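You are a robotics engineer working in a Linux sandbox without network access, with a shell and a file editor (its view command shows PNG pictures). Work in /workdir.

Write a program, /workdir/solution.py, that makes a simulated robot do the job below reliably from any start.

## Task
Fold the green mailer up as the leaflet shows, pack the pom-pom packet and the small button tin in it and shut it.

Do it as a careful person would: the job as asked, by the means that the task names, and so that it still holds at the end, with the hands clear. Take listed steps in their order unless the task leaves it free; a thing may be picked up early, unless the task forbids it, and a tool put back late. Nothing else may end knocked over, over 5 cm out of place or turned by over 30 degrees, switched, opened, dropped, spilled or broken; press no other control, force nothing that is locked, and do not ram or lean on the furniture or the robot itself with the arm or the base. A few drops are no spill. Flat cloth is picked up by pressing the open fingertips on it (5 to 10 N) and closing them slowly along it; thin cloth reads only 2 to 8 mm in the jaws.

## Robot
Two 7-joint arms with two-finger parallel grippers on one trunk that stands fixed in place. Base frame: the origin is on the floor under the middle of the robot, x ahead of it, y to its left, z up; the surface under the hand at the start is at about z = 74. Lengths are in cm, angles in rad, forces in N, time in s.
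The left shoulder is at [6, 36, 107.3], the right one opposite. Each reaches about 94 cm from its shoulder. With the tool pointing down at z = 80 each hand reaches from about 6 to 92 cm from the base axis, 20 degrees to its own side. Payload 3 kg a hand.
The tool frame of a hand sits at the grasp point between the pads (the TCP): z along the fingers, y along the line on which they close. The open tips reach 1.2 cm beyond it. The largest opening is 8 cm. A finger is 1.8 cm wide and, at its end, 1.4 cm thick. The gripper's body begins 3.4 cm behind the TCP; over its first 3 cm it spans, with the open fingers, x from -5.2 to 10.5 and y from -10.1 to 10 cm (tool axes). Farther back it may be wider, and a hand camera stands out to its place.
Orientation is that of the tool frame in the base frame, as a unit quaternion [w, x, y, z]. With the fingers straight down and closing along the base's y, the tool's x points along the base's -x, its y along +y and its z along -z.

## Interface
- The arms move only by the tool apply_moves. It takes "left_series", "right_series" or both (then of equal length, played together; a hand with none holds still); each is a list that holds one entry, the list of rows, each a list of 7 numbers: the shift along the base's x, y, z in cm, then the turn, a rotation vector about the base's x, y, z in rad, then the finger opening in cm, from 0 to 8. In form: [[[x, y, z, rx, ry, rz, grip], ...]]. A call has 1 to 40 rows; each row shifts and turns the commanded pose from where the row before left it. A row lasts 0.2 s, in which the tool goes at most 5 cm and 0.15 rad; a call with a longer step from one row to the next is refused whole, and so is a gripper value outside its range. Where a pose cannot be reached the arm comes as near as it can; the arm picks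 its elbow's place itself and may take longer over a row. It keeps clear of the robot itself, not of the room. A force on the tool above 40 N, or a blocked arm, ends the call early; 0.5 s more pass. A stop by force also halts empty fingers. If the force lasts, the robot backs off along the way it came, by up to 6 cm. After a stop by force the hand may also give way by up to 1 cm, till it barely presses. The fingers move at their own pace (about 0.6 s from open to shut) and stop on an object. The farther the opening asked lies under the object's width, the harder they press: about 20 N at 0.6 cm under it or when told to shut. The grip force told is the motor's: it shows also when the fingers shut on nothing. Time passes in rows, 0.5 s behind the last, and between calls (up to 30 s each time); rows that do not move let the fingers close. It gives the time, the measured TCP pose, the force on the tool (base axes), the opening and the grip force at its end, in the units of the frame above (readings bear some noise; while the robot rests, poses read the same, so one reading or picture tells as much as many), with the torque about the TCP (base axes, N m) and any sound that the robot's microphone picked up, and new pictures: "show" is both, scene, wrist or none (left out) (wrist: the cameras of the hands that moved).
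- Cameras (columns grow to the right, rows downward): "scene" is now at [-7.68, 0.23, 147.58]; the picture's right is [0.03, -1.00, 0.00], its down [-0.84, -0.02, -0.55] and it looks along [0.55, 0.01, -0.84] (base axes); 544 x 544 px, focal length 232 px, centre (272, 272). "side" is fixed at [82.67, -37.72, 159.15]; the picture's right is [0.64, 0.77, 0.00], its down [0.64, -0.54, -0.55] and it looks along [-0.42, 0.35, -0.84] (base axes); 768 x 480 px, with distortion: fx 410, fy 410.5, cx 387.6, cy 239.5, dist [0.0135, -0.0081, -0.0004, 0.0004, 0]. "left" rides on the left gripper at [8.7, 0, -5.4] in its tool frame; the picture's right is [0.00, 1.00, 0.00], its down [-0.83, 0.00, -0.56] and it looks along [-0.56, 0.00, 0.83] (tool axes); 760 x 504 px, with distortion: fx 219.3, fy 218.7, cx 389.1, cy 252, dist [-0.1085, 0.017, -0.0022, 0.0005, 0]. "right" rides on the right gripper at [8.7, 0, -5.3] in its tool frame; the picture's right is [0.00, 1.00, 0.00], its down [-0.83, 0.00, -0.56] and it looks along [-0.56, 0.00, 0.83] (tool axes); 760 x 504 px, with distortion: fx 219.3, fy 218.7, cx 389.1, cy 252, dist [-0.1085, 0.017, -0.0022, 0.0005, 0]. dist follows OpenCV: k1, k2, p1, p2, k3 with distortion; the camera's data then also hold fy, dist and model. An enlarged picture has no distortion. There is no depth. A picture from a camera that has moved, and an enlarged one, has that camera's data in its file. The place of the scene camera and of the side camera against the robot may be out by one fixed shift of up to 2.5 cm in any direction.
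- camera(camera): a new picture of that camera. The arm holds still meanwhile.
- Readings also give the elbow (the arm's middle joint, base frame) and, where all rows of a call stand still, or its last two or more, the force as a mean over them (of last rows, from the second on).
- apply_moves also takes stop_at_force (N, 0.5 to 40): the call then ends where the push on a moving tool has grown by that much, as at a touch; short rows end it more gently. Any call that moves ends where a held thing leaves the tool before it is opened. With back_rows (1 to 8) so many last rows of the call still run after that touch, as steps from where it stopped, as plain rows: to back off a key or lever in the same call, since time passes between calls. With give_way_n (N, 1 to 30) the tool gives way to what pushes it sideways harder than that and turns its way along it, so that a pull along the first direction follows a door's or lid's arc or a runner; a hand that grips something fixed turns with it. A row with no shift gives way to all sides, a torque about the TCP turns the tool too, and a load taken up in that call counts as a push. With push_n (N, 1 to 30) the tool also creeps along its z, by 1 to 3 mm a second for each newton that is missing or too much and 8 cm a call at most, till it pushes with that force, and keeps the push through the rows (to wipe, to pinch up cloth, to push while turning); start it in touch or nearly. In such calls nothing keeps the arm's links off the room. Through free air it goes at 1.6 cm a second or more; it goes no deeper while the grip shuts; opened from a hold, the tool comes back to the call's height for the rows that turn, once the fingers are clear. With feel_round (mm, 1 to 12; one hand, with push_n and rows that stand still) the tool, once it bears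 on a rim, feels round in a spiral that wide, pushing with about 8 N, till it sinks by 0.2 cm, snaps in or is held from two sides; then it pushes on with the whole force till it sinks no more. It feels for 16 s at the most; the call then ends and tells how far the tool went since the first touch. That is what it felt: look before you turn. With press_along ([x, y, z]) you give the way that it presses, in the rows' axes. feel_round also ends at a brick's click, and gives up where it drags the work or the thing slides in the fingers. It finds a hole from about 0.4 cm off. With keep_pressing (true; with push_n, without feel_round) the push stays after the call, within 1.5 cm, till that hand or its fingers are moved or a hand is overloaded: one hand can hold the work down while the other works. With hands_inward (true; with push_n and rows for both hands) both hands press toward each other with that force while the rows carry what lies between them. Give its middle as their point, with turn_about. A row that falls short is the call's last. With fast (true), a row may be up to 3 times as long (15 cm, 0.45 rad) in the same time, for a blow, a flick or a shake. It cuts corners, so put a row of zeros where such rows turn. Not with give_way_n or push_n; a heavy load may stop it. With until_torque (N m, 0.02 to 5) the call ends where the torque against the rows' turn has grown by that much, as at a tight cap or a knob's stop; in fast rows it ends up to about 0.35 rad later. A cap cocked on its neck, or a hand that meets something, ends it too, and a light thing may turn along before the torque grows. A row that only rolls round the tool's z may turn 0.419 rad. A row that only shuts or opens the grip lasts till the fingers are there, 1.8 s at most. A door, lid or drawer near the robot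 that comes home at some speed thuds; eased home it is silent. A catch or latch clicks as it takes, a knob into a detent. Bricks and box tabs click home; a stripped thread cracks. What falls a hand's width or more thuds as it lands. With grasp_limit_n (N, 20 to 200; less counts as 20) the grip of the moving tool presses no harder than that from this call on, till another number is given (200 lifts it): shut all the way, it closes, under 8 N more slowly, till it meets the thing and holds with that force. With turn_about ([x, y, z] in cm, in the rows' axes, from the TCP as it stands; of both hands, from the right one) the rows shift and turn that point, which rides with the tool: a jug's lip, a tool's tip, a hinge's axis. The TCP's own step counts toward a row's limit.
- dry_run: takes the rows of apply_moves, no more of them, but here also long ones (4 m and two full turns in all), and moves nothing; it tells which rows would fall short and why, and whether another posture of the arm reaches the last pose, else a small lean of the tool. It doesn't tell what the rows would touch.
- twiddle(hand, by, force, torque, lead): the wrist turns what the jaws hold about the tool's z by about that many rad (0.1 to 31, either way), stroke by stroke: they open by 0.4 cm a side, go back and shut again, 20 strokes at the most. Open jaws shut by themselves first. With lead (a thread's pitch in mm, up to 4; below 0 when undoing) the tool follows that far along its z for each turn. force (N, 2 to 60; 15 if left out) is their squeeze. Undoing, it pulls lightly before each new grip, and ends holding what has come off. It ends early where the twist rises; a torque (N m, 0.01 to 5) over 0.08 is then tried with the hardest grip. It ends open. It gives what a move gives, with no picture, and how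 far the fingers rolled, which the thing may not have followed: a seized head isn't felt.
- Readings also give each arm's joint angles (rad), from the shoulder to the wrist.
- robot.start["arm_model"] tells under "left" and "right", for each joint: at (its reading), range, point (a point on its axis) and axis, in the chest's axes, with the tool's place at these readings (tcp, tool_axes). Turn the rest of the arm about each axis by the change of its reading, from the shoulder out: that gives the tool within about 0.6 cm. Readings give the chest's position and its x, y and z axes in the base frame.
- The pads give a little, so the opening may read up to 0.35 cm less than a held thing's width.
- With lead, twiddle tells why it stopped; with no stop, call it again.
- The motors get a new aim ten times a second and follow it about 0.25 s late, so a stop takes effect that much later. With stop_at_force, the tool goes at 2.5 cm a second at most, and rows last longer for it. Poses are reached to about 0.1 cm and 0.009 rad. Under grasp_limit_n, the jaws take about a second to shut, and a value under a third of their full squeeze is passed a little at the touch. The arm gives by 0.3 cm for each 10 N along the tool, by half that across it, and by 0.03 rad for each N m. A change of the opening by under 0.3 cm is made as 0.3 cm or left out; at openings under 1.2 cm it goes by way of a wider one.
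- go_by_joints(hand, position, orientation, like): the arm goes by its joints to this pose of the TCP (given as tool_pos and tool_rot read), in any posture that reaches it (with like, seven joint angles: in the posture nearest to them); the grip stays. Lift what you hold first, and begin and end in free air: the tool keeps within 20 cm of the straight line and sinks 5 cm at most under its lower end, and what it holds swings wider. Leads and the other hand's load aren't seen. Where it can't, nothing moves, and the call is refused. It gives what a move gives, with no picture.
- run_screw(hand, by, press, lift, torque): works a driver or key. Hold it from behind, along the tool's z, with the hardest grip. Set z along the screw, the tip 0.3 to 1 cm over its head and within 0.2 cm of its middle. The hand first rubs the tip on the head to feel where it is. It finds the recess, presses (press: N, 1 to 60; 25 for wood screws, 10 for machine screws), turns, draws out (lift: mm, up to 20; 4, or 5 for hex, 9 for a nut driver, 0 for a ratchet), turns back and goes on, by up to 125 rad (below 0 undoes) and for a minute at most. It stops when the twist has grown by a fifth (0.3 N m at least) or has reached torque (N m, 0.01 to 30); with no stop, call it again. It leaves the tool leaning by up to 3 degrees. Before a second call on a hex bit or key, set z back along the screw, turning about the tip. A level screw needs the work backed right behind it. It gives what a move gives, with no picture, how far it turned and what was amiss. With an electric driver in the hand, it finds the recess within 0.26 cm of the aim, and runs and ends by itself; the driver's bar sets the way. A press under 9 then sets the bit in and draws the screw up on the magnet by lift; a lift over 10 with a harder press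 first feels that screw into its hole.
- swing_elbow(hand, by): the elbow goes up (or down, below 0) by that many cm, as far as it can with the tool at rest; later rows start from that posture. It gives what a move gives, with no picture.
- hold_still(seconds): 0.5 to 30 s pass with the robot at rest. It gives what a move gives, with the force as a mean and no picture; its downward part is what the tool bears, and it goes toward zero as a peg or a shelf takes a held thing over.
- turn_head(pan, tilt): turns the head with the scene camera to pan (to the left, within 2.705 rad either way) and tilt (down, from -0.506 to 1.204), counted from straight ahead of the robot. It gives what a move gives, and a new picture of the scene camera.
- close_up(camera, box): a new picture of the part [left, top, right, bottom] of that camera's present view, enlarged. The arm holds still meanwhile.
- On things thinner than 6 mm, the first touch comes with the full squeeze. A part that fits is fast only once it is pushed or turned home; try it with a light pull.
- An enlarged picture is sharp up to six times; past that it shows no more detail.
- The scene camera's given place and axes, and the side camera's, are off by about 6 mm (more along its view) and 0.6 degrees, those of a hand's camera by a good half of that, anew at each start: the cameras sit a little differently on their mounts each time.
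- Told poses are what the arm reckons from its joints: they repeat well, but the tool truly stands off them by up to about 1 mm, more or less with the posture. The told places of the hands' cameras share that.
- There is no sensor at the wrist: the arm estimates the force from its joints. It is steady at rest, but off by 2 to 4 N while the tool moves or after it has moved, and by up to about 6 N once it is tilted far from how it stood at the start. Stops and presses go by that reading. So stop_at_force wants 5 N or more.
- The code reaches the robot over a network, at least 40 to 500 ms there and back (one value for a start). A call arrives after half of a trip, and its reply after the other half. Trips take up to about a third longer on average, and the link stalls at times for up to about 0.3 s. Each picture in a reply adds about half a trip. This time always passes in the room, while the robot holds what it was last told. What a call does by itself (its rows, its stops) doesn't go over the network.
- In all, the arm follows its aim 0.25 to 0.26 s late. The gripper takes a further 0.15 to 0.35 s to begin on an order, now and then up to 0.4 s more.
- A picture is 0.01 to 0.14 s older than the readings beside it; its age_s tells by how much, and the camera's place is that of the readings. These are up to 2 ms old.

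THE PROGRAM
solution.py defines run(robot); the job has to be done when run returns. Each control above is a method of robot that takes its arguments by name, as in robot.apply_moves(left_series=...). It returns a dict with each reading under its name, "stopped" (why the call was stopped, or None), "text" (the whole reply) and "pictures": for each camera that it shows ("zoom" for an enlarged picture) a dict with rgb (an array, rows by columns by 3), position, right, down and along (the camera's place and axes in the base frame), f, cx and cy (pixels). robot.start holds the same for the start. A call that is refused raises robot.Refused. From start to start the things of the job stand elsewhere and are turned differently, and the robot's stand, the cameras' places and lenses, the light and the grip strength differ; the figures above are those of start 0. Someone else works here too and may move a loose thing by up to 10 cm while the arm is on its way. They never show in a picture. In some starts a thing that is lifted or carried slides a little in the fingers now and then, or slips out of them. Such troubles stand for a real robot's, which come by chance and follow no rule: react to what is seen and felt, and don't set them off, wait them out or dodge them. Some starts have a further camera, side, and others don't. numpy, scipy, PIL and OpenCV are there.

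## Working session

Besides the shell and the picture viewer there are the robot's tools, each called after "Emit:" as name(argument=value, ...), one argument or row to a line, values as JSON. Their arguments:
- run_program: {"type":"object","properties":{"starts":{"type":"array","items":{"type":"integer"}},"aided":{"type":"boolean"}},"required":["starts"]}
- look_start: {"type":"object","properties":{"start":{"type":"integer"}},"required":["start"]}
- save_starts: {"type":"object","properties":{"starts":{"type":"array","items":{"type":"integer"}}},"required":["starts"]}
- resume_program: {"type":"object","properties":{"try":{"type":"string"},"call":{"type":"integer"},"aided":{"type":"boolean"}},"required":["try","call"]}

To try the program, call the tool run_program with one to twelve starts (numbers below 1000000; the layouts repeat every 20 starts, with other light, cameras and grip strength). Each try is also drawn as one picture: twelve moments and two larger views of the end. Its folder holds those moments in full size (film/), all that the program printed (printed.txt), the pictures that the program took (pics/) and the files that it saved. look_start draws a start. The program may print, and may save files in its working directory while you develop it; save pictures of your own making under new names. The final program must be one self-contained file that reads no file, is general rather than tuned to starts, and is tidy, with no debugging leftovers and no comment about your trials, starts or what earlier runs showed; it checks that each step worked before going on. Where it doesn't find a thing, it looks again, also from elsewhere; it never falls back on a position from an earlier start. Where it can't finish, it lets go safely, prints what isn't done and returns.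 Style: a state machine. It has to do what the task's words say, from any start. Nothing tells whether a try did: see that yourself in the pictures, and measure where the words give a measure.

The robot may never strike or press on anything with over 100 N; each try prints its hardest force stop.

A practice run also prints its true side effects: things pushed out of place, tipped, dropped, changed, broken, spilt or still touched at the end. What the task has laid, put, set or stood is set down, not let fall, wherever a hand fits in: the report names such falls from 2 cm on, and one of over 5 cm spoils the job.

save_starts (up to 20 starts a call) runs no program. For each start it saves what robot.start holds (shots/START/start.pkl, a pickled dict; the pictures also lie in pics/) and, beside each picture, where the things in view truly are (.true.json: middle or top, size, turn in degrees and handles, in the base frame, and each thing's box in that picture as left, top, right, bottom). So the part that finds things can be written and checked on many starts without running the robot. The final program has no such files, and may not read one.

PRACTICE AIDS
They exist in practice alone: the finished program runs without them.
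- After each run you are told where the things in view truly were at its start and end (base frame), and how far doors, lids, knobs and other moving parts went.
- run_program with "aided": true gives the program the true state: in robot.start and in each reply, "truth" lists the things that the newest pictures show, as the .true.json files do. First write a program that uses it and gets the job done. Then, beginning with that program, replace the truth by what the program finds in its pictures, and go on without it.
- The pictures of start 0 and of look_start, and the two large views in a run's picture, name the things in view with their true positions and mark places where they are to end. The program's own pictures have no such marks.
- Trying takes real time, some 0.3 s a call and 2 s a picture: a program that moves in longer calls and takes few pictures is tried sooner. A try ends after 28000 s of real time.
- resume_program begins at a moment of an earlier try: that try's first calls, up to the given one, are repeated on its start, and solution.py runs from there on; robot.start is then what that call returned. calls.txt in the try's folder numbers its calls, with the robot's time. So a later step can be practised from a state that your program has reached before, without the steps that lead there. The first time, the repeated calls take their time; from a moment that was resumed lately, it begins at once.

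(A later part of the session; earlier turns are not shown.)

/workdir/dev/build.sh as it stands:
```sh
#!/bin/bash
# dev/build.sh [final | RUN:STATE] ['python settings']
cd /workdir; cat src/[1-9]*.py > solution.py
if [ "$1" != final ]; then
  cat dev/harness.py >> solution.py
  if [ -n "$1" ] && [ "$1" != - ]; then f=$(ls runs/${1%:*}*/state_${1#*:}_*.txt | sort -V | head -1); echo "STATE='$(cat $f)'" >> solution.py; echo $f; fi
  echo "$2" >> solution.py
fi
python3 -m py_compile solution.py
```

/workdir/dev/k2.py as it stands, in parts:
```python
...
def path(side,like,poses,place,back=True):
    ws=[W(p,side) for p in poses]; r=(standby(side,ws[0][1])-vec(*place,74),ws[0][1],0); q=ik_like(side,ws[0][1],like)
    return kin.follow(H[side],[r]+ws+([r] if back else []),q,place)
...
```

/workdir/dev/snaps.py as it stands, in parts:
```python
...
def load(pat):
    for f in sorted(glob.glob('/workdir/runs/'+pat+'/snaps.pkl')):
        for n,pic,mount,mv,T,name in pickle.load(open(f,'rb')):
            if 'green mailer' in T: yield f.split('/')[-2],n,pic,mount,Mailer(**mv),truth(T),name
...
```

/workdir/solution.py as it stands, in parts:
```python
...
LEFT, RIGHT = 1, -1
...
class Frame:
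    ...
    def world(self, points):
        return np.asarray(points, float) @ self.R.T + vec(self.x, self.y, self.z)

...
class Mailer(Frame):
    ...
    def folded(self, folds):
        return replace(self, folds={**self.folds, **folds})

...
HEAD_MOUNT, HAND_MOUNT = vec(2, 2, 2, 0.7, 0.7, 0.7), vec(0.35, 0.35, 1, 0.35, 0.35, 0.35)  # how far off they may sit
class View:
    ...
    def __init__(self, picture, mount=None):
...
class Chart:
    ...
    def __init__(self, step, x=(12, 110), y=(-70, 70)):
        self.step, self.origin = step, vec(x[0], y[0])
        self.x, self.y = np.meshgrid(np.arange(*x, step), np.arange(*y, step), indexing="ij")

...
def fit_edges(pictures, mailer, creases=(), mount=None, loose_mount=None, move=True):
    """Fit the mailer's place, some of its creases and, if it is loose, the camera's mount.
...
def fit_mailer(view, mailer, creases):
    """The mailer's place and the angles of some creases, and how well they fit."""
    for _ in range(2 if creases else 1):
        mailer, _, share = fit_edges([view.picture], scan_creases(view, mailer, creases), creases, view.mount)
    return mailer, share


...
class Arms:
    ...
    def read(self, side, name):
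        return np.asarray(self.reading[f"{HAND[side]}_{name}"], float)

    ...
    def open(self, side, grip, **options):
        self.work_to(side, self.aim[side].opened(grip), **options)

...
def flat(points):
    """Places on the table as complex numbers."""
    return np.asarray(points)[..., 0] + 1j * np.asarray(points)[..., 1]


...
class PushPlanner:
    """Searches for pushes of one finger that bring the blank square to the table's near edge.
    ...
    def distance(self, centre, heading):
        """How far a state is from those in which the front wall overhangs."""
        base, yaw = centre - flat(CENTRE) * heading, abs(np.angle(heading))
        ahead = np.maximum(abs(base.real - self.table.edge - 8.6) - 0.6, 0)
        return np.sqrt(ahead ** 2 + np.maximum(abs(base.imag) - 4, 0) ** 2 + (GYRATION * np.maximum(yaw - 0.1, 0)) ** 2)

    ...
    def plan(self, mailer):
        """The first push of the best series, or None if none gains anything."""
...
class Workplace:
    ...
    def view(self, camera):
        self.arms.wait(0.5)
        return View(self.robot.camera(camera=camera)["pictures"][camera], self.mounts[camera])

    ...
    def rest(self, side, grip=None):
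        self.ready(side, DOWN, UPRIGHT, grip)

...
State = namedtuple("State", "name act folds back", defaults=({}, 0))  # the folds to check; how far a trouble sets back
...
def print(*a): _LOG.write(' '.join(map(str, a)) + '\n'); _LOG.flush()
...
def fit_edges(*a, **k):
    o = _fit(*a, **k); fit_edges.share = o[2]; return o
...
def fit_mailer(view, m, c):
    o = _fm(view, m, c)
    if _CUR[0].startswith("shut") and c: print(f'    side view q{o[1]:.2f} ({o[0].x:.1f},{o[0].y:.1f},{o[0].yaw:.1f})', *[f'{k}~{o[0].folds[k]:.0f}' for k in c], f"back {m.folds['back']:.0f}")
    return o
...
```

```bash
cd /workdir && cat src/3_arms.py src/6_cell.py
```

```text
# ---------------------------------------------------------------- the arms

class Arms:
    """Moves the hands through poses and keeps the latest readings."""

    def __init__(self, robot):
        self.robot, self.reading = robot, robot.start
        self.model = robot.start["arm_model"]
        self.aim = {side: self.pose(side) for side in HAND}
        self.clicks = 0

    def call(self, control, **arguments):
        try:
            self.reading = getattr(self.robot, control)(**arguments)
        except self.robot.Refused as refusal:
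            raise Trouble(f"the robot refused a move: {refusal}") from None
        self.clicks += sum(line.count("click") for line in self.reading["text"].splitlines() if line.startswith("heard"))

    def read(self, side, name):
        return np.asarray(self.reading[f"{HAND[side]}_{name}"], float)

    def pose(self, side):
        R = Rotation.from_quat(np.roll(self.read(side, "tool_rot"), -1)).as_matrix()
        return Pose(self.read(side, "tool_pos"), R, float(np.clip(self.read(side, "opening"), 0, 8)))

    def force(self, side):
        return self.read(side, "contact_force")

    def take_stock(self, side):
        self.aim[side] = self.pose(side).opened(self.aim[side].grip)

    def wait(self, seconds):
        self.call("hold_still", seconds=seconds)

    def rows_through(self, paths, speed, spin):
        """Cut the paths into rows; gives for each hand the rows and the poses that they reach."""
        rows, poses = {side: [] for side in paths}, {side: [self.aim[side]] for side in paths}
        for goals in zip(*paths.values()):
            legs = {side: (poses[side][-1], goal) for side, goal in zip(paths, goals)}
            steps = {side: np.r_[b.p - a.p, rotvec(b.R @ a.R.T)] for side, (a, b) in legs.items()}
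            count = max(max(np.linalg.norm(d[:3]) / speed, np.linalg.norm(d[3:]) / spin) for d in steps.values())
            count = max(1, int(np.ceil(count - 1e-6)))
            for side, (a, b) in legs.items():
                grip, step = float(a.grip if b.grip is None else b.grip), steps[side] / count
                rows[side] += [[*map(float, step), grip]] * count
                poses[side] += [Pose(a.p + step[:3] * i, Rotation.from_rotvec(step[3:] * i).as_matrix() @ a.R, grip)
                                for i in range(1, count + 1)]
        return rows, poses

    def move_both(self, paths, speed=3.0, spin=0.14, **options):
        """Play paths of equal length, at most so many cm and rad a row. True if a touch ended them."""
        rows, poses = self.rows_through(paths, speed, spin)
        for first in range(0, len(next(iter(rows.values()))), 40):
            series = {f"{HAND[side]}_series": [rows[side][first:first + 40]] for side in paths}
            self.call("apply_moves", **series, **options)
            for side in paths:
                self.aim[side] = poses[side][:first + 41][-1]
            stop = self.reading["stopped"]
            if stop:
                for side in HAND if "limit" in stop else paths:
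                    self.take_stock(side)
                if "left the tool" in stop:
                    raise Dropped(stop)
                if "stop_at_force" in options:
                    return True
                raise Trouble(stop)
            for side in paths:
                if f"{HAND[side]} hand out of reach" in self.reading["text"]:
                    wanted = self.aim[side]
                    self.take_stock(side)
                    if np.linalg.norm(self.aim[side].p - wanted.p) > 1.5:
                        raise Trouble(f"the {HAND[side]} hand can't reach")
        if any(abs(self.read(side, "opening") - self.aim[side].grip) > 0.3 and self.read(side, "grip_force") < 10
               for side in paths):
            self.wait(0.7)
        return False

    def move(self, side, *path, **options):
        return self.move_both({side: path}, **options)

    def work_to(self, side, pose, **options):
        """Move on to a pose, though card that slides between the fingers is told as a loss."""
        for _ in range(8):
            with suppress(Dropped):
                return self.move(side, pose, **options)
        return self.move(side, pose, **options)

    def open(self, side, grip, **options):
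        self.work_to(side, self.aim[side].opened(grip), **options)

    def forward(self, side, joints):
        """The tool's place and axes in the chest's frame, and their derivatives by the joints."""
        model = self.model[HAND[side]]
        R, t, points, axes = np.eye(3), np.zeros(3), [], []
        for point, axis, change in zip(np.array(model["point"]), np.array(model["axis"]), joints - model["at"]):
            points.append(R @ point + t)
            axes.append(R @ axis)
            link = Rotation.from_rotvec(axis * change).as_matrix()
            R, t = R @ link, t + R @ (point - link @ point)
        p = R @ model["tcp"] + t
        return p, R @ np.transpose(model["tool_axes"]), np.r_[np.cross(axes, p - points).T, np.transpose(axes) * 30]

    def posture(self, side, pose, like):
        """Joint angles near the given ones that reach a pose; the shoulder stays if it can."""
        chest = np.array(self.reading["chest axes"])
        p, R = chest @ (pose.p - self.reading["chest position"]), chest @ pose.R
        low, high = np.transpose(self.model[HAND[side]]["range"])
        joints = np.radians(vec(*like))
        for step in range(120):
            at, axes, slopes = self.forward(side, joints)
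            miss = np.r_[p - at, rotvec(R @ axes.T) * 30]
            if np.linalg.norm(miss) < 0.02:
                break
            slopes[:, 0] *= step >= 60
            change = slopes.T @ np.linalg.solve(slopes @ slopes.T + np.eye(6), miss * min(1, 6 / np.linalg.norm(miss)))
            joints = np.clip(joints + change, low + 0.05, high - 0.05)
        return joints

    def swing(self, side, pose, like):
        """Go to a pose in free air by the joints, into a posture like the given one."""
        joints = self.posture(side, pose, like)
        for _ in range(3):
            self.call("go_by_joints", hand=HAND[side], position=pose.p.tolist(), like=joints.tolist(),
                      orientation=np.roll(Rotation.from_matrix(pose.R).as_quat(), 1).tolist())
            self.take_stock(side)
            if np.linalg.norm(self.aim[side].p - pose.p) < 0.5:
                return
        raise Trouble(f"the {HAND[side]} arm can't take its posture")

    def press(self, side, pose, newtons):
        """Come down on a pose that just touches, and bear on it with a steady force."""
        def sag(force):
            return pose.R @ (vec(0.02, 0.02, 0.032) * (force @ pose.R))

        self.move(side, pose.shifted(z=0.8), speed=1.5)
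        self.wait(0.5)
        idle, wanted = self.force(side), vec(0, 0, newtons)
        self.move(side, pose, pose.shifted(*-0.75 * sag(wanted)), speed=0.2)
        for _ in range(4):
            missing = wanted - (self.force(side) - idle)
            if abs(missing).max() < 2:
                break
            self.move(side, self.aim[side].shifted(*-0.8 * sag(missing)), speed=0.15)
        if self.force(side)[2] - idle[2] < newtons / 2:
            raise Trouble(f"the {HAND[side]} hand found nothing to bear on")

    def hover(self, side, gap):
        """Feel for the surface just under the hand, then hold the fingertips that far above it."""
        if not self.move(side, self.aim[side].shifted(z=-2.5), speed=0.1, stop_at_force=6):
            raise Trouble("no table under the hand")
        wanted = self.pose(side).p[2] + gap
        self.move(side, self.aim[side].shifted(z=gap + 0.3), speed=0.3)
        for _ in range(4):
            miss = wanted - self.pose(side).p[2]
            if abs(miss) < 0.03:
                break
            self.move(side, self.aim[side].shifted(z=0.85 * miss), speed=0.1)

# ---------------------------------------------------------------- looking and holding

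class Workplace:
    """What is known of the table and the mailer, and the ways to look at it and to hold it."""

    def __init__(self, robot):
        self.robot, self.arms = robot, Arms(robot)
        self.table = Table(z=74.0, edge=None, far=None)
        self.mailer = self.scene = None
        self.mounts = {"scene": None, "left": None, "right": None}
        self.holds = {LEFT: None, RIGHT: None}

    def view(self, camera):
        self.arms.wait(0.5)
        return View(self.robot.camera(camera=camera)["pictures"][camera], self.mounts[camera])

    def zoom(self, point, reach):
        """The head's enlarged view of what lies within reach of a point."""
        scene = View(self.scene, self.mounts["scene"])
        half = min(reach / scene.pixel_size(point), min(scene.centre))
        u, v = np.clip(scene.project(point), half, vec(*scene.rgb.shape[1::-1]) - half)
        reply = self.robot.close_up(camera="scene", box=[int(u - half), int(v - half), int(u + half), int(v + half)])
        return View(reply["pictures"]["zoom"], self.mounts["scene"])

    def look(self, *creases, expected=None):
        """Find the mailer again, and how far the given creases are folded."""
        guess = expected or self.mailer
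        for reach, yaws in ((32, None), (45, range(-30, 31, 5)), (60, range(-60, 61, 5))):
            view = self.zoom(guess.world((5, 0, 4)), reach)
            start = guess if yaws is None else match_coarsely(view, guess, guess.yaw + np.array(yaws))
            found, share = fit_mailer(view, start, creases)
            if share > 0.72 and found.off(guess) < 24:
                self.mailer = found
                return view
        raise Trouble("the mailer isn't seen as it should look")

    def check_folds(self, folds):
        """Look whether creases have stayed at about the angles that they should keep."""
        self.look(*folds, expected=self.mailer.folded(folds))
        for name, angle in folds.items():
            if angle > 0 and self.mailer.folds[name] < 0.7 * angle:
                raise Trouble(f"the {name} panel hasn't stayed folded")

    def in_place(self):
        """Whether what the hands leave to be seen of the mailer agrees with where it was."""
        view = self.zoom(self.mailer.world((5, 0, 4)), 32)
        return find_edges(view, self.mailer, 0.6 / view.pixel_size(self.mailer.world(CENTRE)))[3] > 0.55

    def ready(self, side, R, like, grip=None):
        """Stand by at that side of the table, with the hand so turned and the arm in a posture."""
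        pose, now = Pose(vec(48, 27 * side, self.table.z + 38) + 14 * R[:, 2], R, grip), self.arms.aim[side]
        if np.linalg.norm(pose.p - now.p) > 0.5 or np.linalg.norm(rotvec(R @ now.R.T)) > 0.03:
            self.arms.swing(side, pose, like)
        if grip is not None and grip != now.grip:
            self.arms.open(side, grip)

    def rest(self, side, grip=None):
        self.ready(side, DOWN, UPRIGHT, grip)

    def move(self, side, *path, **options):
        """Move through poses that are given for the left hand in the mailer's frame."""
        return self.arms.move(side, *(self.mailer.pose(side, pose) for pose in path), **options)

    def play(self, side, stroke):
        if stroke.like:
            first = self.mailer.pose(side, stroke.legs[0].poses[0])
            self.rest(side)
            self.ready(side, first.R, stroke.like, first.grip)
        for leg in stroke.legs:
            move = self.arms.move if len(leg.poses) > 1 else self.arms.work_to
            limit = {"stop_at_force": leg.newtons} if leg.newtons else {}
            move(side, *(self.mailer.pose(side, pose) for pose in leg.poses), speed=leg.speed, spin=leg.spin, **limit)
            if leg.dwell:
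                self.arms.wait(leg.dwell)

    def hold(self, side, hold):
        """Take a hold on the mailer, unless the hand has it already."""
        if self.holds[side] is hold:
            return
        self.let_go(side)
        self.play(side, Stroke(hold.like, [Leg([hold.pose.shifted(*hold.way).shifted(z=3)])]))
        if not self.in_place():
            raise Trouble("the mailer has moved")
        self.holds[side] = hold
        if hold.newtons:
            self.move(side, hold.pose.shifted(*hold.way), hold.pose.shifted(z=2))
            self.arms.press(side, self.mailer.pose(side, hold.pose), hold.newtons)
            return
        sag = 0 if hold is SIDE_PINCH else -0.45
        self.move(side, hold.pose.shifted(*hold.way).shifted(sag), hold.pose.shifted(sag), speed=2)
        self.move(side, hold.pose.shifted(sag / 3).opened(hold.wall + 0.9))
        self.move(side, hold.pose.opened(0), grasp_limit_n=200)
        self.check_pinch(side, hold.wall)

    def check_pinch(self, side, thickness):
        if abs(self.arms.read(side, "opening") - thickness) > 0.1 + 0.15 * thickness:
            raise Trouble("the fingers haven't got the card")

    def let_go(self, side):
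        hold, self.holds[side] = self.holds[side], None
        if hold is None:
            return
        if hold.newtons:
            self.arms.move(side, self.arms.pose(side).shifted(z=0.6).opened(None), speed=0.4)
        else:
            self.arms.open(side, 3)
        way = self.mailer.R @ (vec(*hold.way) * (1, side, 1))
        self.arms.move(side, self.arms.aim[side].shifted(*way))
        self.rest(side)

    def let_go_all(self):
        for side in HAND:
            self.let_go(side)

    def back_out(self, side):
        """Slacken the fingers and draw the hand out, then up and toward its own side."""
        now = self.arms.pose(side)
        if now.p[2] < self.table.z + 23:
            self.arms.open(side, min(now.grip + 1.5, 8))
            clear = self.arms.aim[side].shifted(*(vec(0, 0, 6) if now.R[2, 2] < -0.9 else -6 * now.R[:, 2]))
            self.arms.work_to(side, clear, speed=0.6)
        now = self.arms.aim[side]
        out, up = side * max(20 - side * now.p[1], 0), max(self.table.z + 24 - now.p[2], 0)
        self.arms.move(side, now.shifted(0, out / 2, up), now.shifted(0, out, up), speed=2)

    def drag(self, side, x, y):
        """Slide the mailer by its front wall to a place, square to the robot.

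        The fingers leave it squarer than the head can see it, which puts that camera right.
        """
        self.hold(side, HANDLE)
        start = self.mailer
        way = [replace(start, x=a, y=b, yaw=yaw) for a, b, yaw in np.linspace((start.x, start.y, start.yaw), (x, y, 0), 9)]
        grasp = HANDLE.pose.opened(None)
        self.arms.move(side, *(place.pose(side, grasp).shifted(z=0.2) for place in way), way[-1].pose(side, grasp),
                       speed=1.5, spin=0.08)
        loose = () if "right top" in start.folds else ("back", "front")
        view = self.look(*loose, expected=way[-1])
        square = replace(self.mailer, x=x + 0.1, yaw=0.0)
        if self.mailer.off(square) > 1.5 or abs(square.y - y) > 2.5:
            raise Trouble("the mailer didn't come along with the hand")
        self.mailer = square
        self.mounts["scene"] = fit_edges([view.picture], square, (), view.mount, HEAD_MOUNT, move=False)[1]
```

```bash
cd /workdir && cat src/4_strokes.py; cat /tmp/simpush.py; cat dev/harness.py
```

```text
# ---------------------------------------------------------------- holds and strokes

DOWN = lean(0, 0, 180)
UPRIGHT = (0, 10, 10, 135, 0, 30, -20)  # the arm's posture for a hand that points down
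GRASP_SLANT, GRASP_HEIGHT = 12, 1.1
Leg = namedtuple("Leg", "poses speed spin dwell newtons", defaults=(3.0, 0.14, 0, None))  # so many newtons end it
Stroke = namedtuple("Stroke", "like legs")  # the arm's posture, and the legs to play in it
Hold = namedtuple("Hold", "like pose way newtons wall", defaults=(0, CARD))  # a press, or a pinch on a wall

ON_BASE = Hold((40, 35, 0, 120, 25, 58, 20), tip_at((3.2, 4, 0.8), lean(0, 38, 180), 8), (2, 0, 8), 24)
ON_BACK = Hold((-10, 50, 35, 108, 10, 50, 42), tip_at((10, 7, 0.8), lean(40, 38, 210), 0), (5, 1, 9), 16)
ON_SIDE = Hold((-20, 30, 30, 141, -30, 12, -55), tip_at((0, 20.3, 0.45), lean(90, 10, 90), 8), (0, 2, 9), 15)
ON_RIM = Hold((0, 25, 15, 130, 90, 80, 15), tip_at((0, 9.15, 6.6), lean(90, 85, -90), 8, (-0.9, 0, 1)), (0, 5, 4), 16)
HANDLE = Hold((-15, 10, 40, 140, 0, 30, -70), tip_at((-WALL_X, 3, 4.6), lean(90, 0, 90), 4), (0, 0, 19))
LEVER = HANDLE._replace(pose=tip_at((-WALL_X, 7, 4.6), lean(90, 15, 90), 4))
FRONT_PINCH = Hold((-15, -1, 28, 147, 59, 42, -126), tip_at((-WALL_X, 5.9, 5.2), lean(90, 36, 90), 4), (-0.5, 5, 9))
SIDE_PINCH = Hold((0, 15, 35, 150, -130, 50, -26), tip_at((-1.7, 9, 5.3), lean(180, 55, 0), 3.5), (-5, 0, 7), wall=0.95)


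def item_grasp(x, y, z, slant=GRASP_SLANT):
    """The fingertips at a place, the hand leaning clear of the upright lid."""
    return tip_at((x, y, z), lean(180, slant, 180), tip=(0, 0, 1))


def front_wall_stroke():
    """Catch the overhanging edge on the fingers' slant, then carry the wall well past upright."""
    def by_slant(angle):
        c, s = cos_sin(angle)
        return tip_at((-WALL_X - 6.02 * c, 4, 6.02 * s), lean(180, 28, 0), 0, (0.9, 0, 0.1))

    def by_tip(angle):
        c, s = cos_sin(angle)
        R = lean(180, np.interp(angle, (60, 90, 145), (28, 15, 30)), 0)
        return tip_at((-WALL_X - 5.1 * c - 0.15 * s, 4, 0.15 + 5.1 * s - 0.15 * c), R, 0, (0.8, 0, 1.15))

    start = by_slant(0)
    return Stroke((20, 28, 38, 149, -104, 40, -26), [
        Leg([start.shifted(12, 0, 16), start.shifted(-1.5, 0, 8), start.shifted(-1.5, 0, 3)]),
        Leg([start.shifted(-1.3, 0, -0.4)], 1.0),
        Leg([start.shifted(-0.5, 0, -0.4), *map(by_slant, range(0, 31, 5))], 0.25),
        Leg([*map(by_tip, (*range(30, 151, 10), 155))], 0.6, dwell=6),
        Leg([*map(by_tip, range(150, 59, -10)), by_tip(60).shifted(-1, 0, 5)], 1.0)])


def lever_pose(angle):
    """The pinch on the front wall, with the base lifted about the back wall's crease."""
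    c, s = cos_sin(angle)
    R, foot = turn((0, 1, 0), 0.4 * angle), vec(-WALL_X, 0, 0)
    return Pose(vec(WALL_X - 2 * WALL_X * c, 0, 2 * WALL_X * s) + R @ (LEVER.pose.p - foot), R @ LEVER.pose.R, None)


def back_wall_stroke(rest):
    """Get under the raised end of the lid, sweep it over and slide down to press the wall itself."""
    def behind(angle, radius, slant):
        c, s = cos_sin(angle)
        R, out = lean(0, slant, 180), vec(s, 0, -c)
        tip = min(vec((0.9, 0, 1), (0.7, 0, 1.2), (-0.9, 0, 1), (-0.7, 0, 1.2)), key=lambda corner: R @ corner @ out)
        return tip_at(vec(WALL_X + radius * c, 0, 0.15 + radius * s) + 0.15 * out, R, 0, tip)

    rise = [behind(a, np.interp(a, (rest, 55, 100), (22.6, 22.1, 21)), np.interp(a, (20, 100), (-10, 18)))
            for a in np.linspace(rest - 3, 100, 14)]
    over = [behind(*key) for key in ((120, 21, 25), (128, 17, 33), (135, 12, 33), (142, 8, 30),
                                     (147, 5.8, 25), (152, 5.7, 21), (158, 5.7, 17))]
    start, end = behind(rest - 5, 24.8, -10), behind(78, 21, 13)
    return Stroke((20, 45, 18, 80, -20, 55, 32), [
        Leg([start.shifted(-6, 8, 12), start.shifted(z=7), start]),
        Leg(rise + over[:4], 1.1),
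        Leg(over[4:], 0.4, dwell=6),
        Leg([*over[-2::-1], rise[-1], end, end.shifted(z=5), end.shifted(-2, 20, 5)], 1.5)])


def flap_pusher(hinge, angle, toward, slant, camera, grip, radius, height):
    """Open jaws astride an upright flap, the outer pad bearing on it as it swings to the front."""
    c, s = cos_sin(angle)
    R, along, inward = lean(toward, slant, camera), vec(-s, c, 0), vec(-c, -s, 0)
    y = -np.sign(R[:, 1] @ inward) * grip / 2
    pose = tip_at(vec(*hinge, height) + radius * along, R, grip, (0, y, 1.2))
    pad = pose.p + vec(*[(x, y, z) for x in (-0.9, 0.9) for z in (0, 1.2)]) @ R.T
    return pose.shifted(*-inward * (((pad - vec(*hinge, 0)) @ inward).max() + CARD / 2))


def back_ear_stroke():
    way = [flap_pusher((WALL_X, 8.99), *key) for key in (
        (0, 88, 28, 92, 8, 4.5, 1.4), (15, 90, 28, 96, 7.8, 4.5, 1.4), (30, 94, 28, 106, 6.8, 4.5, 1.7),
        (50, 102, 25, 130, 5.4, 4.5, 2.8), (70, 120, 17, 156, 4.4, 4.5, 3.6), (90, 180, 13, 174, 3.4, 4.5, 3.8),
        (110, 200, 15, 180, 3, 4.5, 4), (130, 200, 16, 180, 3, 4.4, 4.1), (150, 195, 17, 180, 3, 4.3, 4.2),
        (165, 190, 17, 180, 3, 4.2, 4.2), (175, 190, 17, 180, 3, 4.2, 4.2))]
    loose = way[5].opened(4)
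    return Stroke((-5, 22, 18, 131, 50, 34, -122), [
        Leg([way[0].shifted(2.5, 6, 3), way[0].shifted(2.5)]),
        Leg(way[:9], 0.5, 0.08),
        Leg(way[9:], 0.4, dwell=5),
        Leg([*way[9:5:-1], loose, loose.shifted(-1, 1, 6)], 1.2)])


def front_ear_stroke():
    def pushing(angle):
        c, s = cos_sin(angle)
        radius, height = np.interp(angle, (-20, 40), (4.4, 4.1)), np.interp(angle, (30, 145), (2.3, 3.5))
        point = vec(-WALL_X, 8.99, height) + radius * vec(s, c, 0) - CARD / 2 * vec(c, -s, 0)
        return tip_at(point, lean(90, 38, 180), 8, (np.interp(angle, (85, 95), (-0.8, 0.8)), 4, 1.2))

    way = [*map(pushing, (*range(-20, 121, 20), 135, 145))]
    return Stroke((10, 10, 10, 140, 80, 30, -50), [
        Leg([way[0].shifted(-2, 2, 6), way[0].shifted(-2, 0, 0.3), way[0]], 2.0),
        Leg(way[:3], 0.5, 0.1),
        Leg(way[3:], 0.7, 0.1, dwell=5),
        Leg([*way[8:4:-1], way[5].shifted(0, 2, 6)], 1.2)])


def back_wall_nudge():
    """Tip the back wall in by its lid and let it come back slowly, so that it stays upright."""
    def at(x, y, z):
        return tip_at((x, y, z), DOWN, 0)

    return Stroke(UPRIGHT, [
        Leg([at(4, 20, 27), at(15.5, 4, 27), at(15.5, 4, 20)]),
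        Leg([at(10, 4, 21), at(3.3, 4, 21.3)], 0.8, dwell=2),
        Leg([at(9, 4, 21.3), at(11, 4, 27)], 0.5),
        Leg([at(2, 20, 27)])])


def side_hook(x, y, z, slant=33):
    return tip_at((x, y, z), lean(90, slant, 180), 8, (0, 4, 1.2))


def side_arc(angle):
    """The outer pad under the end of the side's panels, which stand at an angle."""
    (c, s), slant = cos_sin(angle), np.interp(angle, (30, 90), (33, 15))
    lean_c, lean_s = cos_sin(slant)
    y = SIDE_Y + 13.2 * c + 0.15 * s - 1.5 * lean_s + np.interp(angle, (50, 90), (0, 0.3))
    return side_hook(np.interp(angle, (15, 60), (-4.2, -2)), y, 0.15 + 13.2 * s - 1.5 * lean_c, slant)


def inner_pad(y, z, grip, slant=19):
    """The jaws across a side, with the tip of the inner pad at a place."""
    c, s = cos_sin(slant)
    x = np.interp(z, (5, 10), (-1.8, -3))
    return Pose(vec(x, y + grip / 2, z + 1.2 * c + 0.7 * s), lean(180, slant, 180), grip)


def astride(angle):
    """One pad on the outer wall, the other on the inner panel, which points down by an angle."""
    c, s = cos_sin(angle)
    inner, outer = 8.64 - 4.05 * c - 0.15 * s, np.interp(angle, (10, 50), (10.2, 9.5))
    pose = inner_pad(inner, 6.55 - 4.05 * s + 0.15 * c, outer - inner, np.interp(angle, (10, 50), (19, 4)))
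    return Leg([pose], 0.25)


def roll_stroke():
    """Stand the side up and roll its inner panel over the ears, ending with the jaws astride both."""
    def standing(angle):
        c, s = cos_sin(angle)
        return inner_pad(SIDE_Y + 13.2 * c + 0.15 * s + 1.45, 13.2 * s - 2, 5.4)

    def rolling(angle):
        (c, s), (half_c, half_s) = cos_sin(angle), cos_sin(angle / 2)
        radius = np.interp(angle, (0, 90), (4.7, 5.4))
        y, z = SIDE_Y - 0.68 * half_s - radius * s + 0.15 * c, 6.46 + 0.68 * half_c + radius * c + 0.15 * s
        return inner_pad(y + 1.45, z, 5.4)

    return Stroke((15, -12, -4, 152, -12, 21, 21), [
        Leg([standing(38).shifted(z=8), standing(38)], 2.0),
        Leg([*map(standing, range(38, 91, 4))], 0.8),
        Leg([*map(rolling, range(10, 91, 10))], 0.6),
        *map(astride, (10, 25, 40, 50, 60, 70))])


def gathering_stroke():
    """Get astride a side again that was rolled in and has sprung open."""
    def outer_pad(y, z, slant, grip):
        return tip_at((-1.8, y, z), lean(90, slant, 180), grip, (0, grip / 2, 1.2))

    start = outer_pad(16, 4, 33, 8)
    return Stroke((-25, 25, 45, 135, 75, 40, -55), [
        Leg([start.shifted(z=8), start], 2.0),
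        *[Leg([outer_pad(*key)], 0.4, 0.06) for key in ((9.8, 4.4, 33, 8), (9.7, 4.2, 22, 7), (9.7, 4, 10, 5.5))],
        *map(astride, (40, 50, 60, 70))])


def side_jaws(y, z, grip, roll=0):
    """The jaws astride a side wall, rolled so that the top of the hand leans outward."""
    return Pose(vec(-1.8, y, z), turn((1, 0, 0), -roll) @ lean(180, 4, 180), grip)


def squeeze_stroke(gap):
    """Slacken the jaws, then close them while they rock, which walks the tabs over the floor."""
    return Stroke(None, [Leg([side_jaws(9.47 - gap / 2, 3.75, gap + 0.5, -4)], 0.2),
                         Leg([side_jaws(9, 3.9, 0.75, 4)], 0.1, 0.025)])


def seating_stroke():
    """Press the top of the side wall with the palm."""
    return Stroke(None, [Leg([side_jaws(9, 3.8, 0.9)], 0.1), Leg([side_jaws(9, 2.9, 0.9)], 0.06, newtons=24),
                         Leg([side_jaws(9, 3.8, 0.9)], 0.2)])


def wing_stroke():
    """Like a back ear, but higher and ahead of the hinge, as the lid gives way to the push."""
    way = [flap_pusher((5.3 - 2.2 * cos_sin(key[0])[0] * min(1, (key[0] + 5) / 20), 8.2), *key, 4, 11.5) for key in (
        (-5, 88, 28, 92, 8), (15, 90, 28, 96, 7.8), (30, 94, 28, 106, 6.8), (50, 102, 25, 130, 5.4),
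        (70, 120, 19, 156, 4.4), (90, 180, 18, 174, 3.4), (110, 195, 20, 180, 3), (130, 195, 20, 180, 3),
        (145, 190, 20, 180, 3), (155, 190, 20, 180, 3))]
    loose = way[5].opened(4.5)
    return Stroke((-10, 18, 33, 135, 41, 26, -104), [
        Leg([way[0].shifted(2.5, 8, 3), way[0].shifted(2.5)]),
        Leg(way, 0.5, 0.08, dwell=5),
        Leg(way[-2:4:-1], 1.2),
        Leg([loose, loose.shifted(-3, 1, 8)])])


def lid_end(lid, y):
    """The flap's crease, with the lid leaning forward by an angle from upright."""
    c, s = cos_sin(lid)
    return LID_HINGE + vec(-LID_LENGTH * s, y, LID_LENGTH * c)


def flap_stroke(rest):
    """Pinch the tuck flap and kink it against the lid, which bends back meanwhile."""
    def along_flap(lid, flap, grip=None, radius=4.6):
        c, s = cos_sin(flap)
        return Pose(lid_end(lid, 3.5) + radius * vec(-s, 0, c), lean(180, flap, 90), grip)

    start = along_flap(rest, rest, 4)
    return Stroke((-10, 24, 46, 112, -21, 53, -44), [
        Leg([start.shifted(0, 16, 8), start.shifted(z=6), start], 2.0),
        Leg([start.opened(1.2)]), Leg([start.opened(0)]),
        Leg([along_flap(*key) for key in ((-12, 15), (-25, 30), (-35, 45), (-45, 60))], 0.5, 0.08, dwell=5),
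        Leg([along_flap(-30, 45), along_flap(-20, 40)], 0.7),
        Leg([along_flap(-20, 40, 4)]), Leg([along_flap(-20, 40, 4, 10)])])


def closing_stroke():
    """Take lid and flap between the fingertips, steer the flap in behind the front wall and press home."""
    def jaws(front, slant, grip):
        c, s = cos_sin(slant)
        return tip_at(front + vec(c, 0, s) * grip / 2, lean(180, slant, 90), grip)

    def on_flap(lid, flap, slant, slack=0.0):
        c, s = cos_sin(lid + flap)
        front = lid_end(lid, 3) + 4.2 * vec(-s, 0, c) + 0.15 * vec(c, 0, s)
        (c, s), across = cos_sin(lid), cos_sin(lid - slant)[0]
        return jaws(front, slant, min(8, (0.15 - (front - lid_end(lid, 3)) @ vec(c, 0, s)) / across + slack))

    def on_lid(lid, x, z):
        (c, s), front = cos_sin(lid), vec(x, 3, z)
        return jaws(front, np.degrees(np.arcsin((0.15 - (front - LID_HINGE) @ vec(c, 0, s)) / 6)) - 90 + lid, 6)

    steer = [on_flap(*key) for key in (
        (-20, 70, -15, 3.6), (-18, 90, -15, 3.6), (-17, 104, -15, 3.6), (-17, 104, -15, 2.4), (-17, 104, -15, 1.2),
        (-15, 105, -15), (0, 109, -13), (15, 109, -5), (30, 109, 5), (45, 109, 14), (55, 109, 17), (60, 108, 18))]
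    home = [on_lid(*key) for key in (
        (66, -4.8, 7.1), (72, -4.9, 7.1), (78, -5.1, 7.1), (84, -5.6, 7.3), (89, -6, 7.3), (96, -6, 7.3))]
    return Stroke((-10, 24, 46, 112, -21, 53, -44), [
        Leg([steer[0].shifted(0, 16, 7), steer[0].shifted(z=5), steer[0].shifted(z=1)], 2.0),
        *[Leg([pose], 0.5, 0.08) for pose in steer],
        *[Leg([pose], 0.3, 0.05) for pose in home[:-1]],
        Leg(home[-1:], 0.1, 0.02, dwell=6, newtons=12),
        Leg([home[-1].shifted(z=1)], 0.3), Leg([home[-1].shifted(z=10)])])
import pickle,glob,re,sys,json
from multiprocessing import Pool
src0=open('/workdir/solution.py').read().split('# ======================= dev')[0]
L={}
for d in sorted(glob.glob('/workdir/runs/0[67]*')):
    try:
        log=open(d+'/log.txt').read(); m=re.search(r'\(([-\d.]+),([-\d.]+),([-\d.]+)\) err.*edge=([\d.]+), far=([\d.]+)',log)
        S=[s for s in pickle.load(open(d+'/snaps.pkl','rb')) if s[5].startswith('square')]
        L[int(d.split('start')[1])%20]=([float(x) for x in m.groups()],[complex(*S[0][4][k]['centre'][:2]) for k in ('pom-pom packet','small button tin') if k in S[0][4]])
    except Exception: pass
def trial(a):
    G,beam,margin,lay,seed=a
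    s=src0.replace('GYRATION = 13.3','GYRATION = %s'%G).replace('[1])[:80]]','[1])[:%d]]'%beam)
    s=s.replace('def successors(self, centre, heading):','def successors(self, centre, heading, spare):').replace('self.successors(centre, heading)','self.successors(centre, heading, 0 if first is None else %s)'%margin)
    s=s.replace('self.table.edge + 2.5)','self.table.edge + 2.5 + spare)').replace('11.5, 74))','11.5, 74) - spare)').replace('< 33)).all','< 33 - spare)).all').replace('> 7.5','> 7.5 + spare')
    g={}; exec(s,g); np=g['np']; rng=np.random.default_rng(seed)
    (x,y,yaw,e,f),things=L[lay]; P=g['PushPlanner'](g['Table'](74,e,f),things); m=g['Mailer'](x,y,74,yaw); flat=g['flat']; C=g['CENTRE']
    k=rng.uniform(0.76,1.0)/(1 if G==13.3 else 0.91)
    for i in range(40):
        c=flat(m.world(C))
        if P.distance(c,np.exp(1j*np.radians(m.yaw)))<0.8: return i
        p=P.plan(m)
        if p is None: return 99
        dy=g['wrap'](p.result.yaw-m.yaw); dc=flat(p.result.world(C))-c
        w=min(1,abs(dc)/6); yaw=g['wrap'](m.yaw+dy*k+rng.normal()*1.5*w); c=c+dc*1.03+complex(*rng.normal(size=2))*0.6*w
        b=c-5*np.exp(1j*np.radians(yaw)); m=g['Mailer'](b.real,b.imag,74,yaw)
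    return 40
if __name__=='__main__':
    import numpy as np
    print(sorted(L))
    with Pool(4) as pool:
        for v in eval(sys.argv[1]):
            r=np.array(pool.map(trial,[(*v,l,s) for l in sorted(L) for s in range(4)])).reshape(-1,4)
            print(v,r.mean().round(1),r.max(1).tolist(),flush=True)


# ======================= dev harness (not part of the final program)
import pickle as _pk, base64 as _b64, traceback as _tb, time as _time, builtins as _bi
np.set_printoptions(precision=2, suppress=True, linewidth=200)
_LOG = open('log.txt', 'w')
def print(*a): _LOG.write(' '.join(map(str, a)) + '\n'); _LOG.flush()
_SH = {'left lid wing':'Lw','right lid wing':'Rw','tuck flap':'flap','lid':'lid','back wall':'back','front wall':'front','left back ear':'Lbe','right back ear':'Rbe','left front ear':'Lfe','right front ear':'Rfe','left outer wall':'Lo','right outer wall':'Ro','left wall top':'Lt','right wall top':'Rt','left inner wall':'Li','right inner wall':'Ri'}
class _Proxy:
    def __init__(s, r, n): s._r = r; s.start = r.start; s.Refused = r.Refused; s.n = n; s.T = {}; s.fresh = {}; s.t = 0; s.maxf = 0; s.margin = (999,); s.pics = 0; s.elb = 0
    def __getattr__(s, k):
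        def f(**kw):
            if PEEK and k == 'apply_moves': kw['show'] = 'scene'
            o = getattr(s._r, k)(**kw); s.n += 1; s.t = o.get('time_s', s.t)
            if o.get('truth'): s.fresh = {t['name']: t for t in o['truth']}; s.T.update(s.fresh)
            if o.get('pictures'): s.pic = o['pictures']
            ex = [l for l in o['text'].split('\n') if not l.startswith(('time_s', 'left_', 'right_', 'chest', 'head', 'stops so far', 'hardest press', 'left joints', 'right joints'))]
            if k in ('apply_moves', 'go_by_joints', 'hold_still'):
                if o['stopped'] and 'as was asked' not in o['stopped']: print(f'  #{s.n} STOP', o['stopped'][:110], *([f'{t.name}:{t.lineno}' for t in _tb.extract_stack()[-6:-3]] if 'limit' in o['stopped'] else []))
                elif ex and not o['stopped']: print(f'  #{s.n} NOTE', ' / '.join(ex)[:200])
                for h in ('left', 'right'):
                    q = np.array(o[h + '_joint angles']); lim = np.array(_MODEL[h]['range']); m = np.degrees(np.minimum(q - lim[:, 0], lim[:, 1] - q))
                    s.margin = min(s.margin, (int(m.min()), h[0] + str(m.argmin() + 1)))
                    s.elb = max(s.elb, -o['right_elbow'][1])
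                    if h + '_series' in kw: s.maxf = max(s.maxf, np.linalg.norm(o[h + '_contact_force']))
                if VERBOSE: print(f'   #{s.n} {k[:5]}', *[f"{h[0]} {np.array(o[h+'_tool_pos'])} F{np.round(o[h+'_contact_force']).astype(int)} g{o[h+'_opening']} q{str(np.degrees(o[h+'_joint angles']).astype(int).tolist()).replace(' ','')} e{o[h+'_elbow'][1]:.0f}" for h in ('left', 'right') if h + '_series' in kw or kw.get('hand') == h], _angles(s) if PEEK and k == 'apply_moves' else '', 'CLICK' if 'heard: click' in o['text'] else '')
            return o
        return f
SHIFT = 0; AFTER = lambda job: None; VERBOSE = False; LOOKS = False; STATE = None; PEEK = False; UNTIL = None; SNAP = True; _MODEL = None
def _angles(P, T=None):
    T = dict(T or P.fresh); m = P.T.get('green mailer')
    for k, e, sg in (('back wall', 'back ear', 1), ('front wall', 'front ear', -1)):
        ax = [np.array(T[n]['axis']) * np.sign(T[n]['axis'][2]) for n in ('green mailer left ' + e, 'green mailer right ' + e) if n in T]
        if ax and 'green mailer ' + k not in T and abs(ax[0][2]) > 0.1 and m:
            c, sn = cos_sin(m['yaw'] + 90); T['green mailer ' + k] = {'now': np.degrees(np.arctan2(ax[0][2], sg * (ax[0][0] * c + ax[0][1] * sn)))}
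    return ' '.join(f"{k}={T['green mailer '+n]['now']:.0f}" for n, k in _SH.items() if 'green mailer ' + n in T and abs(T['green mailer ' + n]['now']) > 1.5)
def _cmp(job):
    P = job.robot; M = job.mailer; m = P.T.get('green mailer')
    o = f'({M.x:.1f},{M.y:.1f},{M.yaw:.1f})' if M else ''
    if m and M: o += f" err({M.x-m['centre'][0]:.1f},{M.y-m['centre'][1]:.1f},{wrap(M.yaw-m['yaw']-90):.1f})" + (f" tilt{m['tilt']}" if m['tilt'] else '')
    return o
_fit = fit_edges
def fit_edges(*a, **k):
    o = _fit(*a, **k); fit_edges.share = o[2]; return o
_look = Workplace.look
def _look2(self, *a, **k):
    try: return _look(self, *a, **k)
    finally:
        if LOOKS or fit_edges.share < 0.6: print(f'    #{self.robot.n} look', _cmp(self), find_edges.last, *[f'{c}~{self.mailer.folds.get(c,0):.0f}' for c in a])
        if SNAP and self.robot.T: _SNAPS.append((self.robot.n, self.robot.pic.get('zoom'), self.mounts['scene'], vars(self.mailer), dict(self.robot.fresh), _CUR[0]))
Workplace.look = _look2
_edges = find_edges
def find_edges(*a, **k):
    o = _edges(*a, **k); find_edges.last = f'q{o[3]:.2f} n{len(o[1])}'; return o
_inpl = Workplace.in_place
def _inpl2(self):
    o = _inpl(self)
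    if LOOKS or not o: print(f'    #{self.robot.n} in_place', o, find_edges.last, _cmp(self))
    return o
Workplace.in_place = _inpl2
_fm = fit_mailer
def fit_mailer(view, m, c):
    o = _fm(view, m, c)
    if _CUR[0].startswith("shut") and c: print(f'    side view q{o[1]:.2f} ({o[0].x:.1f},{o[0].y:.1f},{o[0].yaw:.1f})', *[f'{k}~{o[0].folds[k]:.0f}' for k in c], f"back {m.folds['back']:.0f}")
    return o
_fib = Job.find_in_box
def _fib2(self, item):
    o = _fib(self, item); t = [t for n, t in self.robot.fresh.items() if item.name.split()[-1] in n]
    print('   held: in box', o and self.mailer.local((o.x, o.y, 0))[:2], o and round(o.yaw), t and self.mailer.local(t[0]['centre'])); return o
Job.find_in_box = _fib2
_SNAPS = []; _CUR = ['']
_states = Job.states
def _enc(v):
    if isinstance(v, (Frame,)): return ('@', type(v).__name__, vars(v))
    if isinstance(v, Hold): return ('@', 'G', [k for k, g in globals().items() if g is v][0])
    if isinstance(v, (Pose, Table)): return ('@', type(v).__name__, v._asdict())
    if isinstance(v, Counter): return v
    if isinstance(v, dict): return {k: (np.zeros((544, 544, 3), np.uint8) if k == 'rgb' else _enc(x)) for k, x in v.items()}
    return v
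def _dec(v):
    if isinstance(v, tuple) and v[:1] == ('@',): return globals()[v[2]] if v[1] == 'G' else globals()[v[1]](**v[2])
    if isinstance(v, Counter): return v
    if isinstance(v, dict): return {k: _dec(x) for k, x in v.items()}
    return v
def _states2(self):
    import zlib
    S = _states(self); out = []
    for i, st in enumerate(S):
        def g(i=i, st=st):
            P = self.robot; name = _CUR[0] = st.name; n0 = P.n; P.maxf = 0; P.elb = 0; P.margin = (999,)
            if i < _FIRST[0]: return
            _FIRST[0] = 0
            d = {k: v for k, v in vars(self).items() if k not in ('robot', 'arms', 'load')}
            open(f'state_{i}_{n0}.txt', 'w').write(_b64.b64encode(zlib.compress(_pk.dumps((i, n0, _enc(d), _enc(self.arms.aim), _MODEL)))).decode())
            if UNTIL is not None and i > UNTIL: raise SystemExit
            try:
                st.act()
                if st.folds: _check(self, st.folds)
            except Exception as e:
                print('  !!', type(e).__name__, str(e)[:120], *[f'{t.name}:{t.lineno}' for t in _tb.extract_tb(e.__traceback__)[1:]][-4:]); raise
            finally: print(f'{i} [{n0}] {name[:26]} t={P.t:.0f} F{P.maxf:.0f} e{P.elb:.0f} m{P.margin[0]}{"".join(P.margin[1:])}', _cmp(self), _angles(P), *[f'~{self.mailer.folds.get(c, 0):.0f}' for c in st.folds], self.table if i == 0 else '')
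        out.append(st._replace(act=g))
    return out
_check = Workplace.check_folds
Workplace.check_folds = lambda self, folds: None
Job.states = _states2
_FIRST = [0]
_init = Job.__init__
def _init2(self, robot):
    global _MODEL
    import zlib
    if STATE:
        i, n, d, aim, _MODEL = _pk.loads(zlib.decompress(_b64.b64decode(STATE))); robot.start['arm_model'] = _MODEL
        _init(self, _Proxy(robot, n)); vars(self).update(_dec(d)); self.arms.aim = _dec(aim); _FIRST[0] = i + SHIFT; AFTER(self)
    else:
        _MODEL = robot.start['arm_model']; _init(self, _Proxy(robot, 0))
Job.__init__ = _init2
_run = run
def run(robot):
    try: _run(robot)
    except SystemExit: pass
    except Exception: print(_tb.format_exc()[-900:])
    finally:
        if _SNAPS: _pk.dump(_SNAPS, open('snaps.pkl', 'wb'))
```

```bash
cd /workdir && cp -r src /tmp/src_083 && python3 - <<'EOF'
import sys
sys.path.insert(0,'/workdir/dev'); from sub import sub
sub(5,'''        room = np.minimum.reduce([track.real - self.table.edge - 2.5, min(self.table.far - 11.5, 74) - track.real,
                                  33 - abs(track.imag), *(abs(track - thing) - 7.5 for thing in self.things)])''',
'''        room = np.minimum.reduce([track.real - self.table.edge - 2.5, min(self.table.far - 11.5, 74) - track.real,
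                                  33 - abs(track.imag), *(abs(track - shoulder) - 32 for shoulder in SHOULDERS),
                                  *(abs(track - thing) - 7.5 for thing in self.things)])''')
sub(5,'''FINGERS = 1.45  # half the width of the shut fingertips
''','''FINGERS = 1.45  # half the width of the shut fingertips
SHOULDERS = 6 + 36j, 6 - 36j
''')
sub(7,'''        seen, share = fit_mailer(self.view("right"), self.mailer.folded({"lid": 90, "flap": 90}), ["lid"])
        self.rest(RIGHT)
''','''        view = self.view("right")
        seen, _ = fit_mailer(view, self.mailer.folded({"lid": 90, "flap": 90}), ["lid"])
        seen, _, share = fit_edges([view.picture], seen, ["lid"], view.mount, HAND_MOUNT)
        self.rest(RIGHT)
''')
sub(7,'if share < 0.4 or seen.folds["lid"] + seen.folds["back"] < 173:','if share < 0.55 or seen.folds["lid"] + seen.folds["back"] < 171:')
EOF
dev/build.sh final
cat > /tmp/simpush2.py <<'EOF'
import pickle,glob,re,sys,json
from multiprocessing import Pool
src0=open('/workdir/solution.py').read().split('# ======================= dev')[0]
L={}
for d in sorted(glob.glob('/workdir/runs/0[678]*')):
    try:
        log=open(d+'/log.txt').read(); m=re.search(r'\(([-\d.]+),([-\d.]+),([-\d.]+)\) err.*edge=([\d.]+), far=([\d.]+)',log)
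        S=[s for s in pickle.load(open(d+'/snaps.pkl','rb')) if s[5].startswith('square')]
        L[int(d.split('start')[1])%20]=([float(x) for x in m.groups()],[complex(*S[0][4][k]['centre'][:2]) for k in ('pom-pom packet','small button tin') if k in S[0][4]])
    except Exception: pass
def trial(a):
    R,lay,seed=a
    s=src0.replace('- 32 for shoulder','- %s for shoulder'%R)
    g={}; exec(s,g); np=g['np']; rng=np.random.default_rng(seed)
    (x,y,yaw,e,f),things=L[lay]; P=g['PushPlanner'](g['Table'](74,e,f),things); m=g['Mailer'](x,y,74,yaw); flat=g['flat']; C=g['CENTRE']
    k=rng.uniform(0.76,1.0)/0.91
    for i in range(40):
        c=flat(m.world(C))
        if P.distance(c,np.exp(1j*np.radians(m.yaw)))<0.8: return i
        p=P.plan(m)
        if p is None: return 99
        dy=g['wrap'](p.result.yaw-m.yaw); dc=flat(p.result.world(C))-c
        w=min(1,abs(dc)/6); yaw=g['wrap'](m.yaw+dy*k+rng.normal()*1.5*w); c=c+dc*1.03+complex(*rng.normal(size=2))*0.6*w
        b=c-5*np.exp(1j*np.radians(yaw)); m=g['Mailer'](b.real,b.imag,74,yaw)
    return 40
if __name__=='__main__':
    import numpy as np
    print(sorted(L))
    for l in sorted(L): print(l, L[l])
    with Pool(4) as pool:
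        for v in eval(sys.argv[1]):
            r=np.array(pool.map(trial,[(v,l,s) for l in sorted(L) for s in range(6)])).reshape(-1,6)
            print(v,r.mean().round(1),r.max(1).tolist(),flush=True)
EOF
time python3 /tmp/simpush2.py '[0,32]'
```

```text
[0, 1, 2, 3, 4, 5, 6, 7, 8, 9, 10, 11, 12, 13, 14, 15, 16, 17, 18, 19]
0 ([44.4, 0.0, -43.9, 28.19999999999995, 77.69999999999995], [(57.2+33.6j), (57-33.6j)])
1 ([39.5, 3.2, 29.2, 23.199999999999967, 71.69999999999996], [(57.1+33.3j), (56.6-33.4j)])
2 ([49.1, 6.8, 51.7, 32.899999999999935, 79.39999999999993], [(41.4+33.7j), (57.3-33.5j)])
3 ([49.6, 15.6, 46.0, 28.09999999999995, 77.59999999999995], [(50.7+44.8j), (57-33.5j)])
4 ([62.2, 2.2, 144.2, 43.2999999999999, 91.2999999999999], [(64.2+33.4j), (63.6-33.5j)])
5 ([50.6, 2.2, -9.1, 37.89999999999991, 85.89999999999992], [(71.7+39.4j), (57.4-33.5j)])
6 ([52.1, -11.7, 81.3, 33.09999999999993, 82.09999999999994], [(61.4+34.1j), (56.9-33.5j)])
7 ([49.5, 12.9, -70.8, 27.99999999999995, 73.99999999999994], [(63+33.6j), (57.1-33.4j)])
8 ([52.5, 4.0, 63.2, 32.99999999999993, 81.99999999999993], [(54.8+38.3j), (57-33.5j)])
9 ([48.1, -9.6, 10.7, 32.899999999999935, 80.39999999999993], [(56.7+33.4j), (64-33.6j)])
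10 ([47.2, 4.5, -122.2, 28.19999999999995, 74.69999999999995], [(57.1+33.3j), (57.1-33.5j)])
11 ([48.2, 3.6, -8.6, 32.99999999999993, 81.99999999999993], [(54.3+44.6j), (57.3-33.5j)])
12 ([35.1, 4.0, -15.6, 22.999999999999968, 69.99999999999997], [(57+33.5j), (57.1-33.5j)])
13 ([41.0, 3.9, -19.5, 22.999999999999968, 70.99999999999997], [(56.8+33.4j), (56.8-33.5j)])
14 ([41.6, 1.4, -0.4, 23.29999999999997, 72.79999999999997], [(57.1+33.3j), (57.5-33.4j)])
15 ([47.9, -4.8, 19.1, 32.99999999999993, 79.99999999999993], [(57+33.5j), (57.1-33.5j)])
16 ([53.6, -4.1, -53.9, 38.19999999999992, 86.19999999999992], [(57.2+33.6j), (46.4-27.8j)])
17 ([45.6, -4.6, 1.2, 27.699999999999953, 76.69999999999996], [(56.1+33.1j), (57-33.5j)])
18 ([49.8, 8.2, 2.9, 32.99999999999993, 75.99999999999993], [(60+35.6j), (57.1-33.5j)])
19 ([63.4, 7.2, -145.1, 38.39999999999991, 85.39999999999992], [(64.4+33.5j), (58.1-33.6j)])
0 3.4 [2, 2, 4, 6, 9, 2, 4, 11, 6, 3, 5, 2, 1, 2, 2, 2, 4, 3, 4, 8]
32 3.4 [2, 2, 4, 4, 9, 2, 4, 10, 6, 3, 6, 2, 1, 3, 2, 2, 4, 2, 4, 8]
real	1m28.538s
user	2m12.998s
sys	0m31.354s
```

```bash
cd /workdir && python3 - <<'EOF'
import sys
sys.path.insert(0,'/workdir/dev'); from sub import sub
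sub(5,'''    def __init__(self, table, things):
        self.table, self.things = table, things
''','''    def __init__(self, table, things, caution):
        self.table, self.things, self.caution = table, things, caution
''')
sub(5,'np.nonzero(room.min(0) > spare)','np.nonzero(room.min(0) > spare + self.caution)')
sub(7,'planner = PushPlanner(self.table, self.things)','''planner = PushPlanner(self.table, self.things, caution=2 * (self.troubles["square the blank"] % 2))''')
sub(7,'''State("square the blank to the table's edge", self.square_blank, back=1)''','''State("square the blank", self.square_blank, back=1)''')
EOF
dev/build.sh final; awk 'length>125' solution.py | wc -l; awk '{ if (length>m) m=length } END {print m}' solution.py; python3 -m pyflakes solution.py 2>&1 | head; wc solution.py; cp solution.py /tmp/final_a.py
```

```text
2
127
python3.13: No module named pyflakes
 1521  8966 75008 solution.py
```

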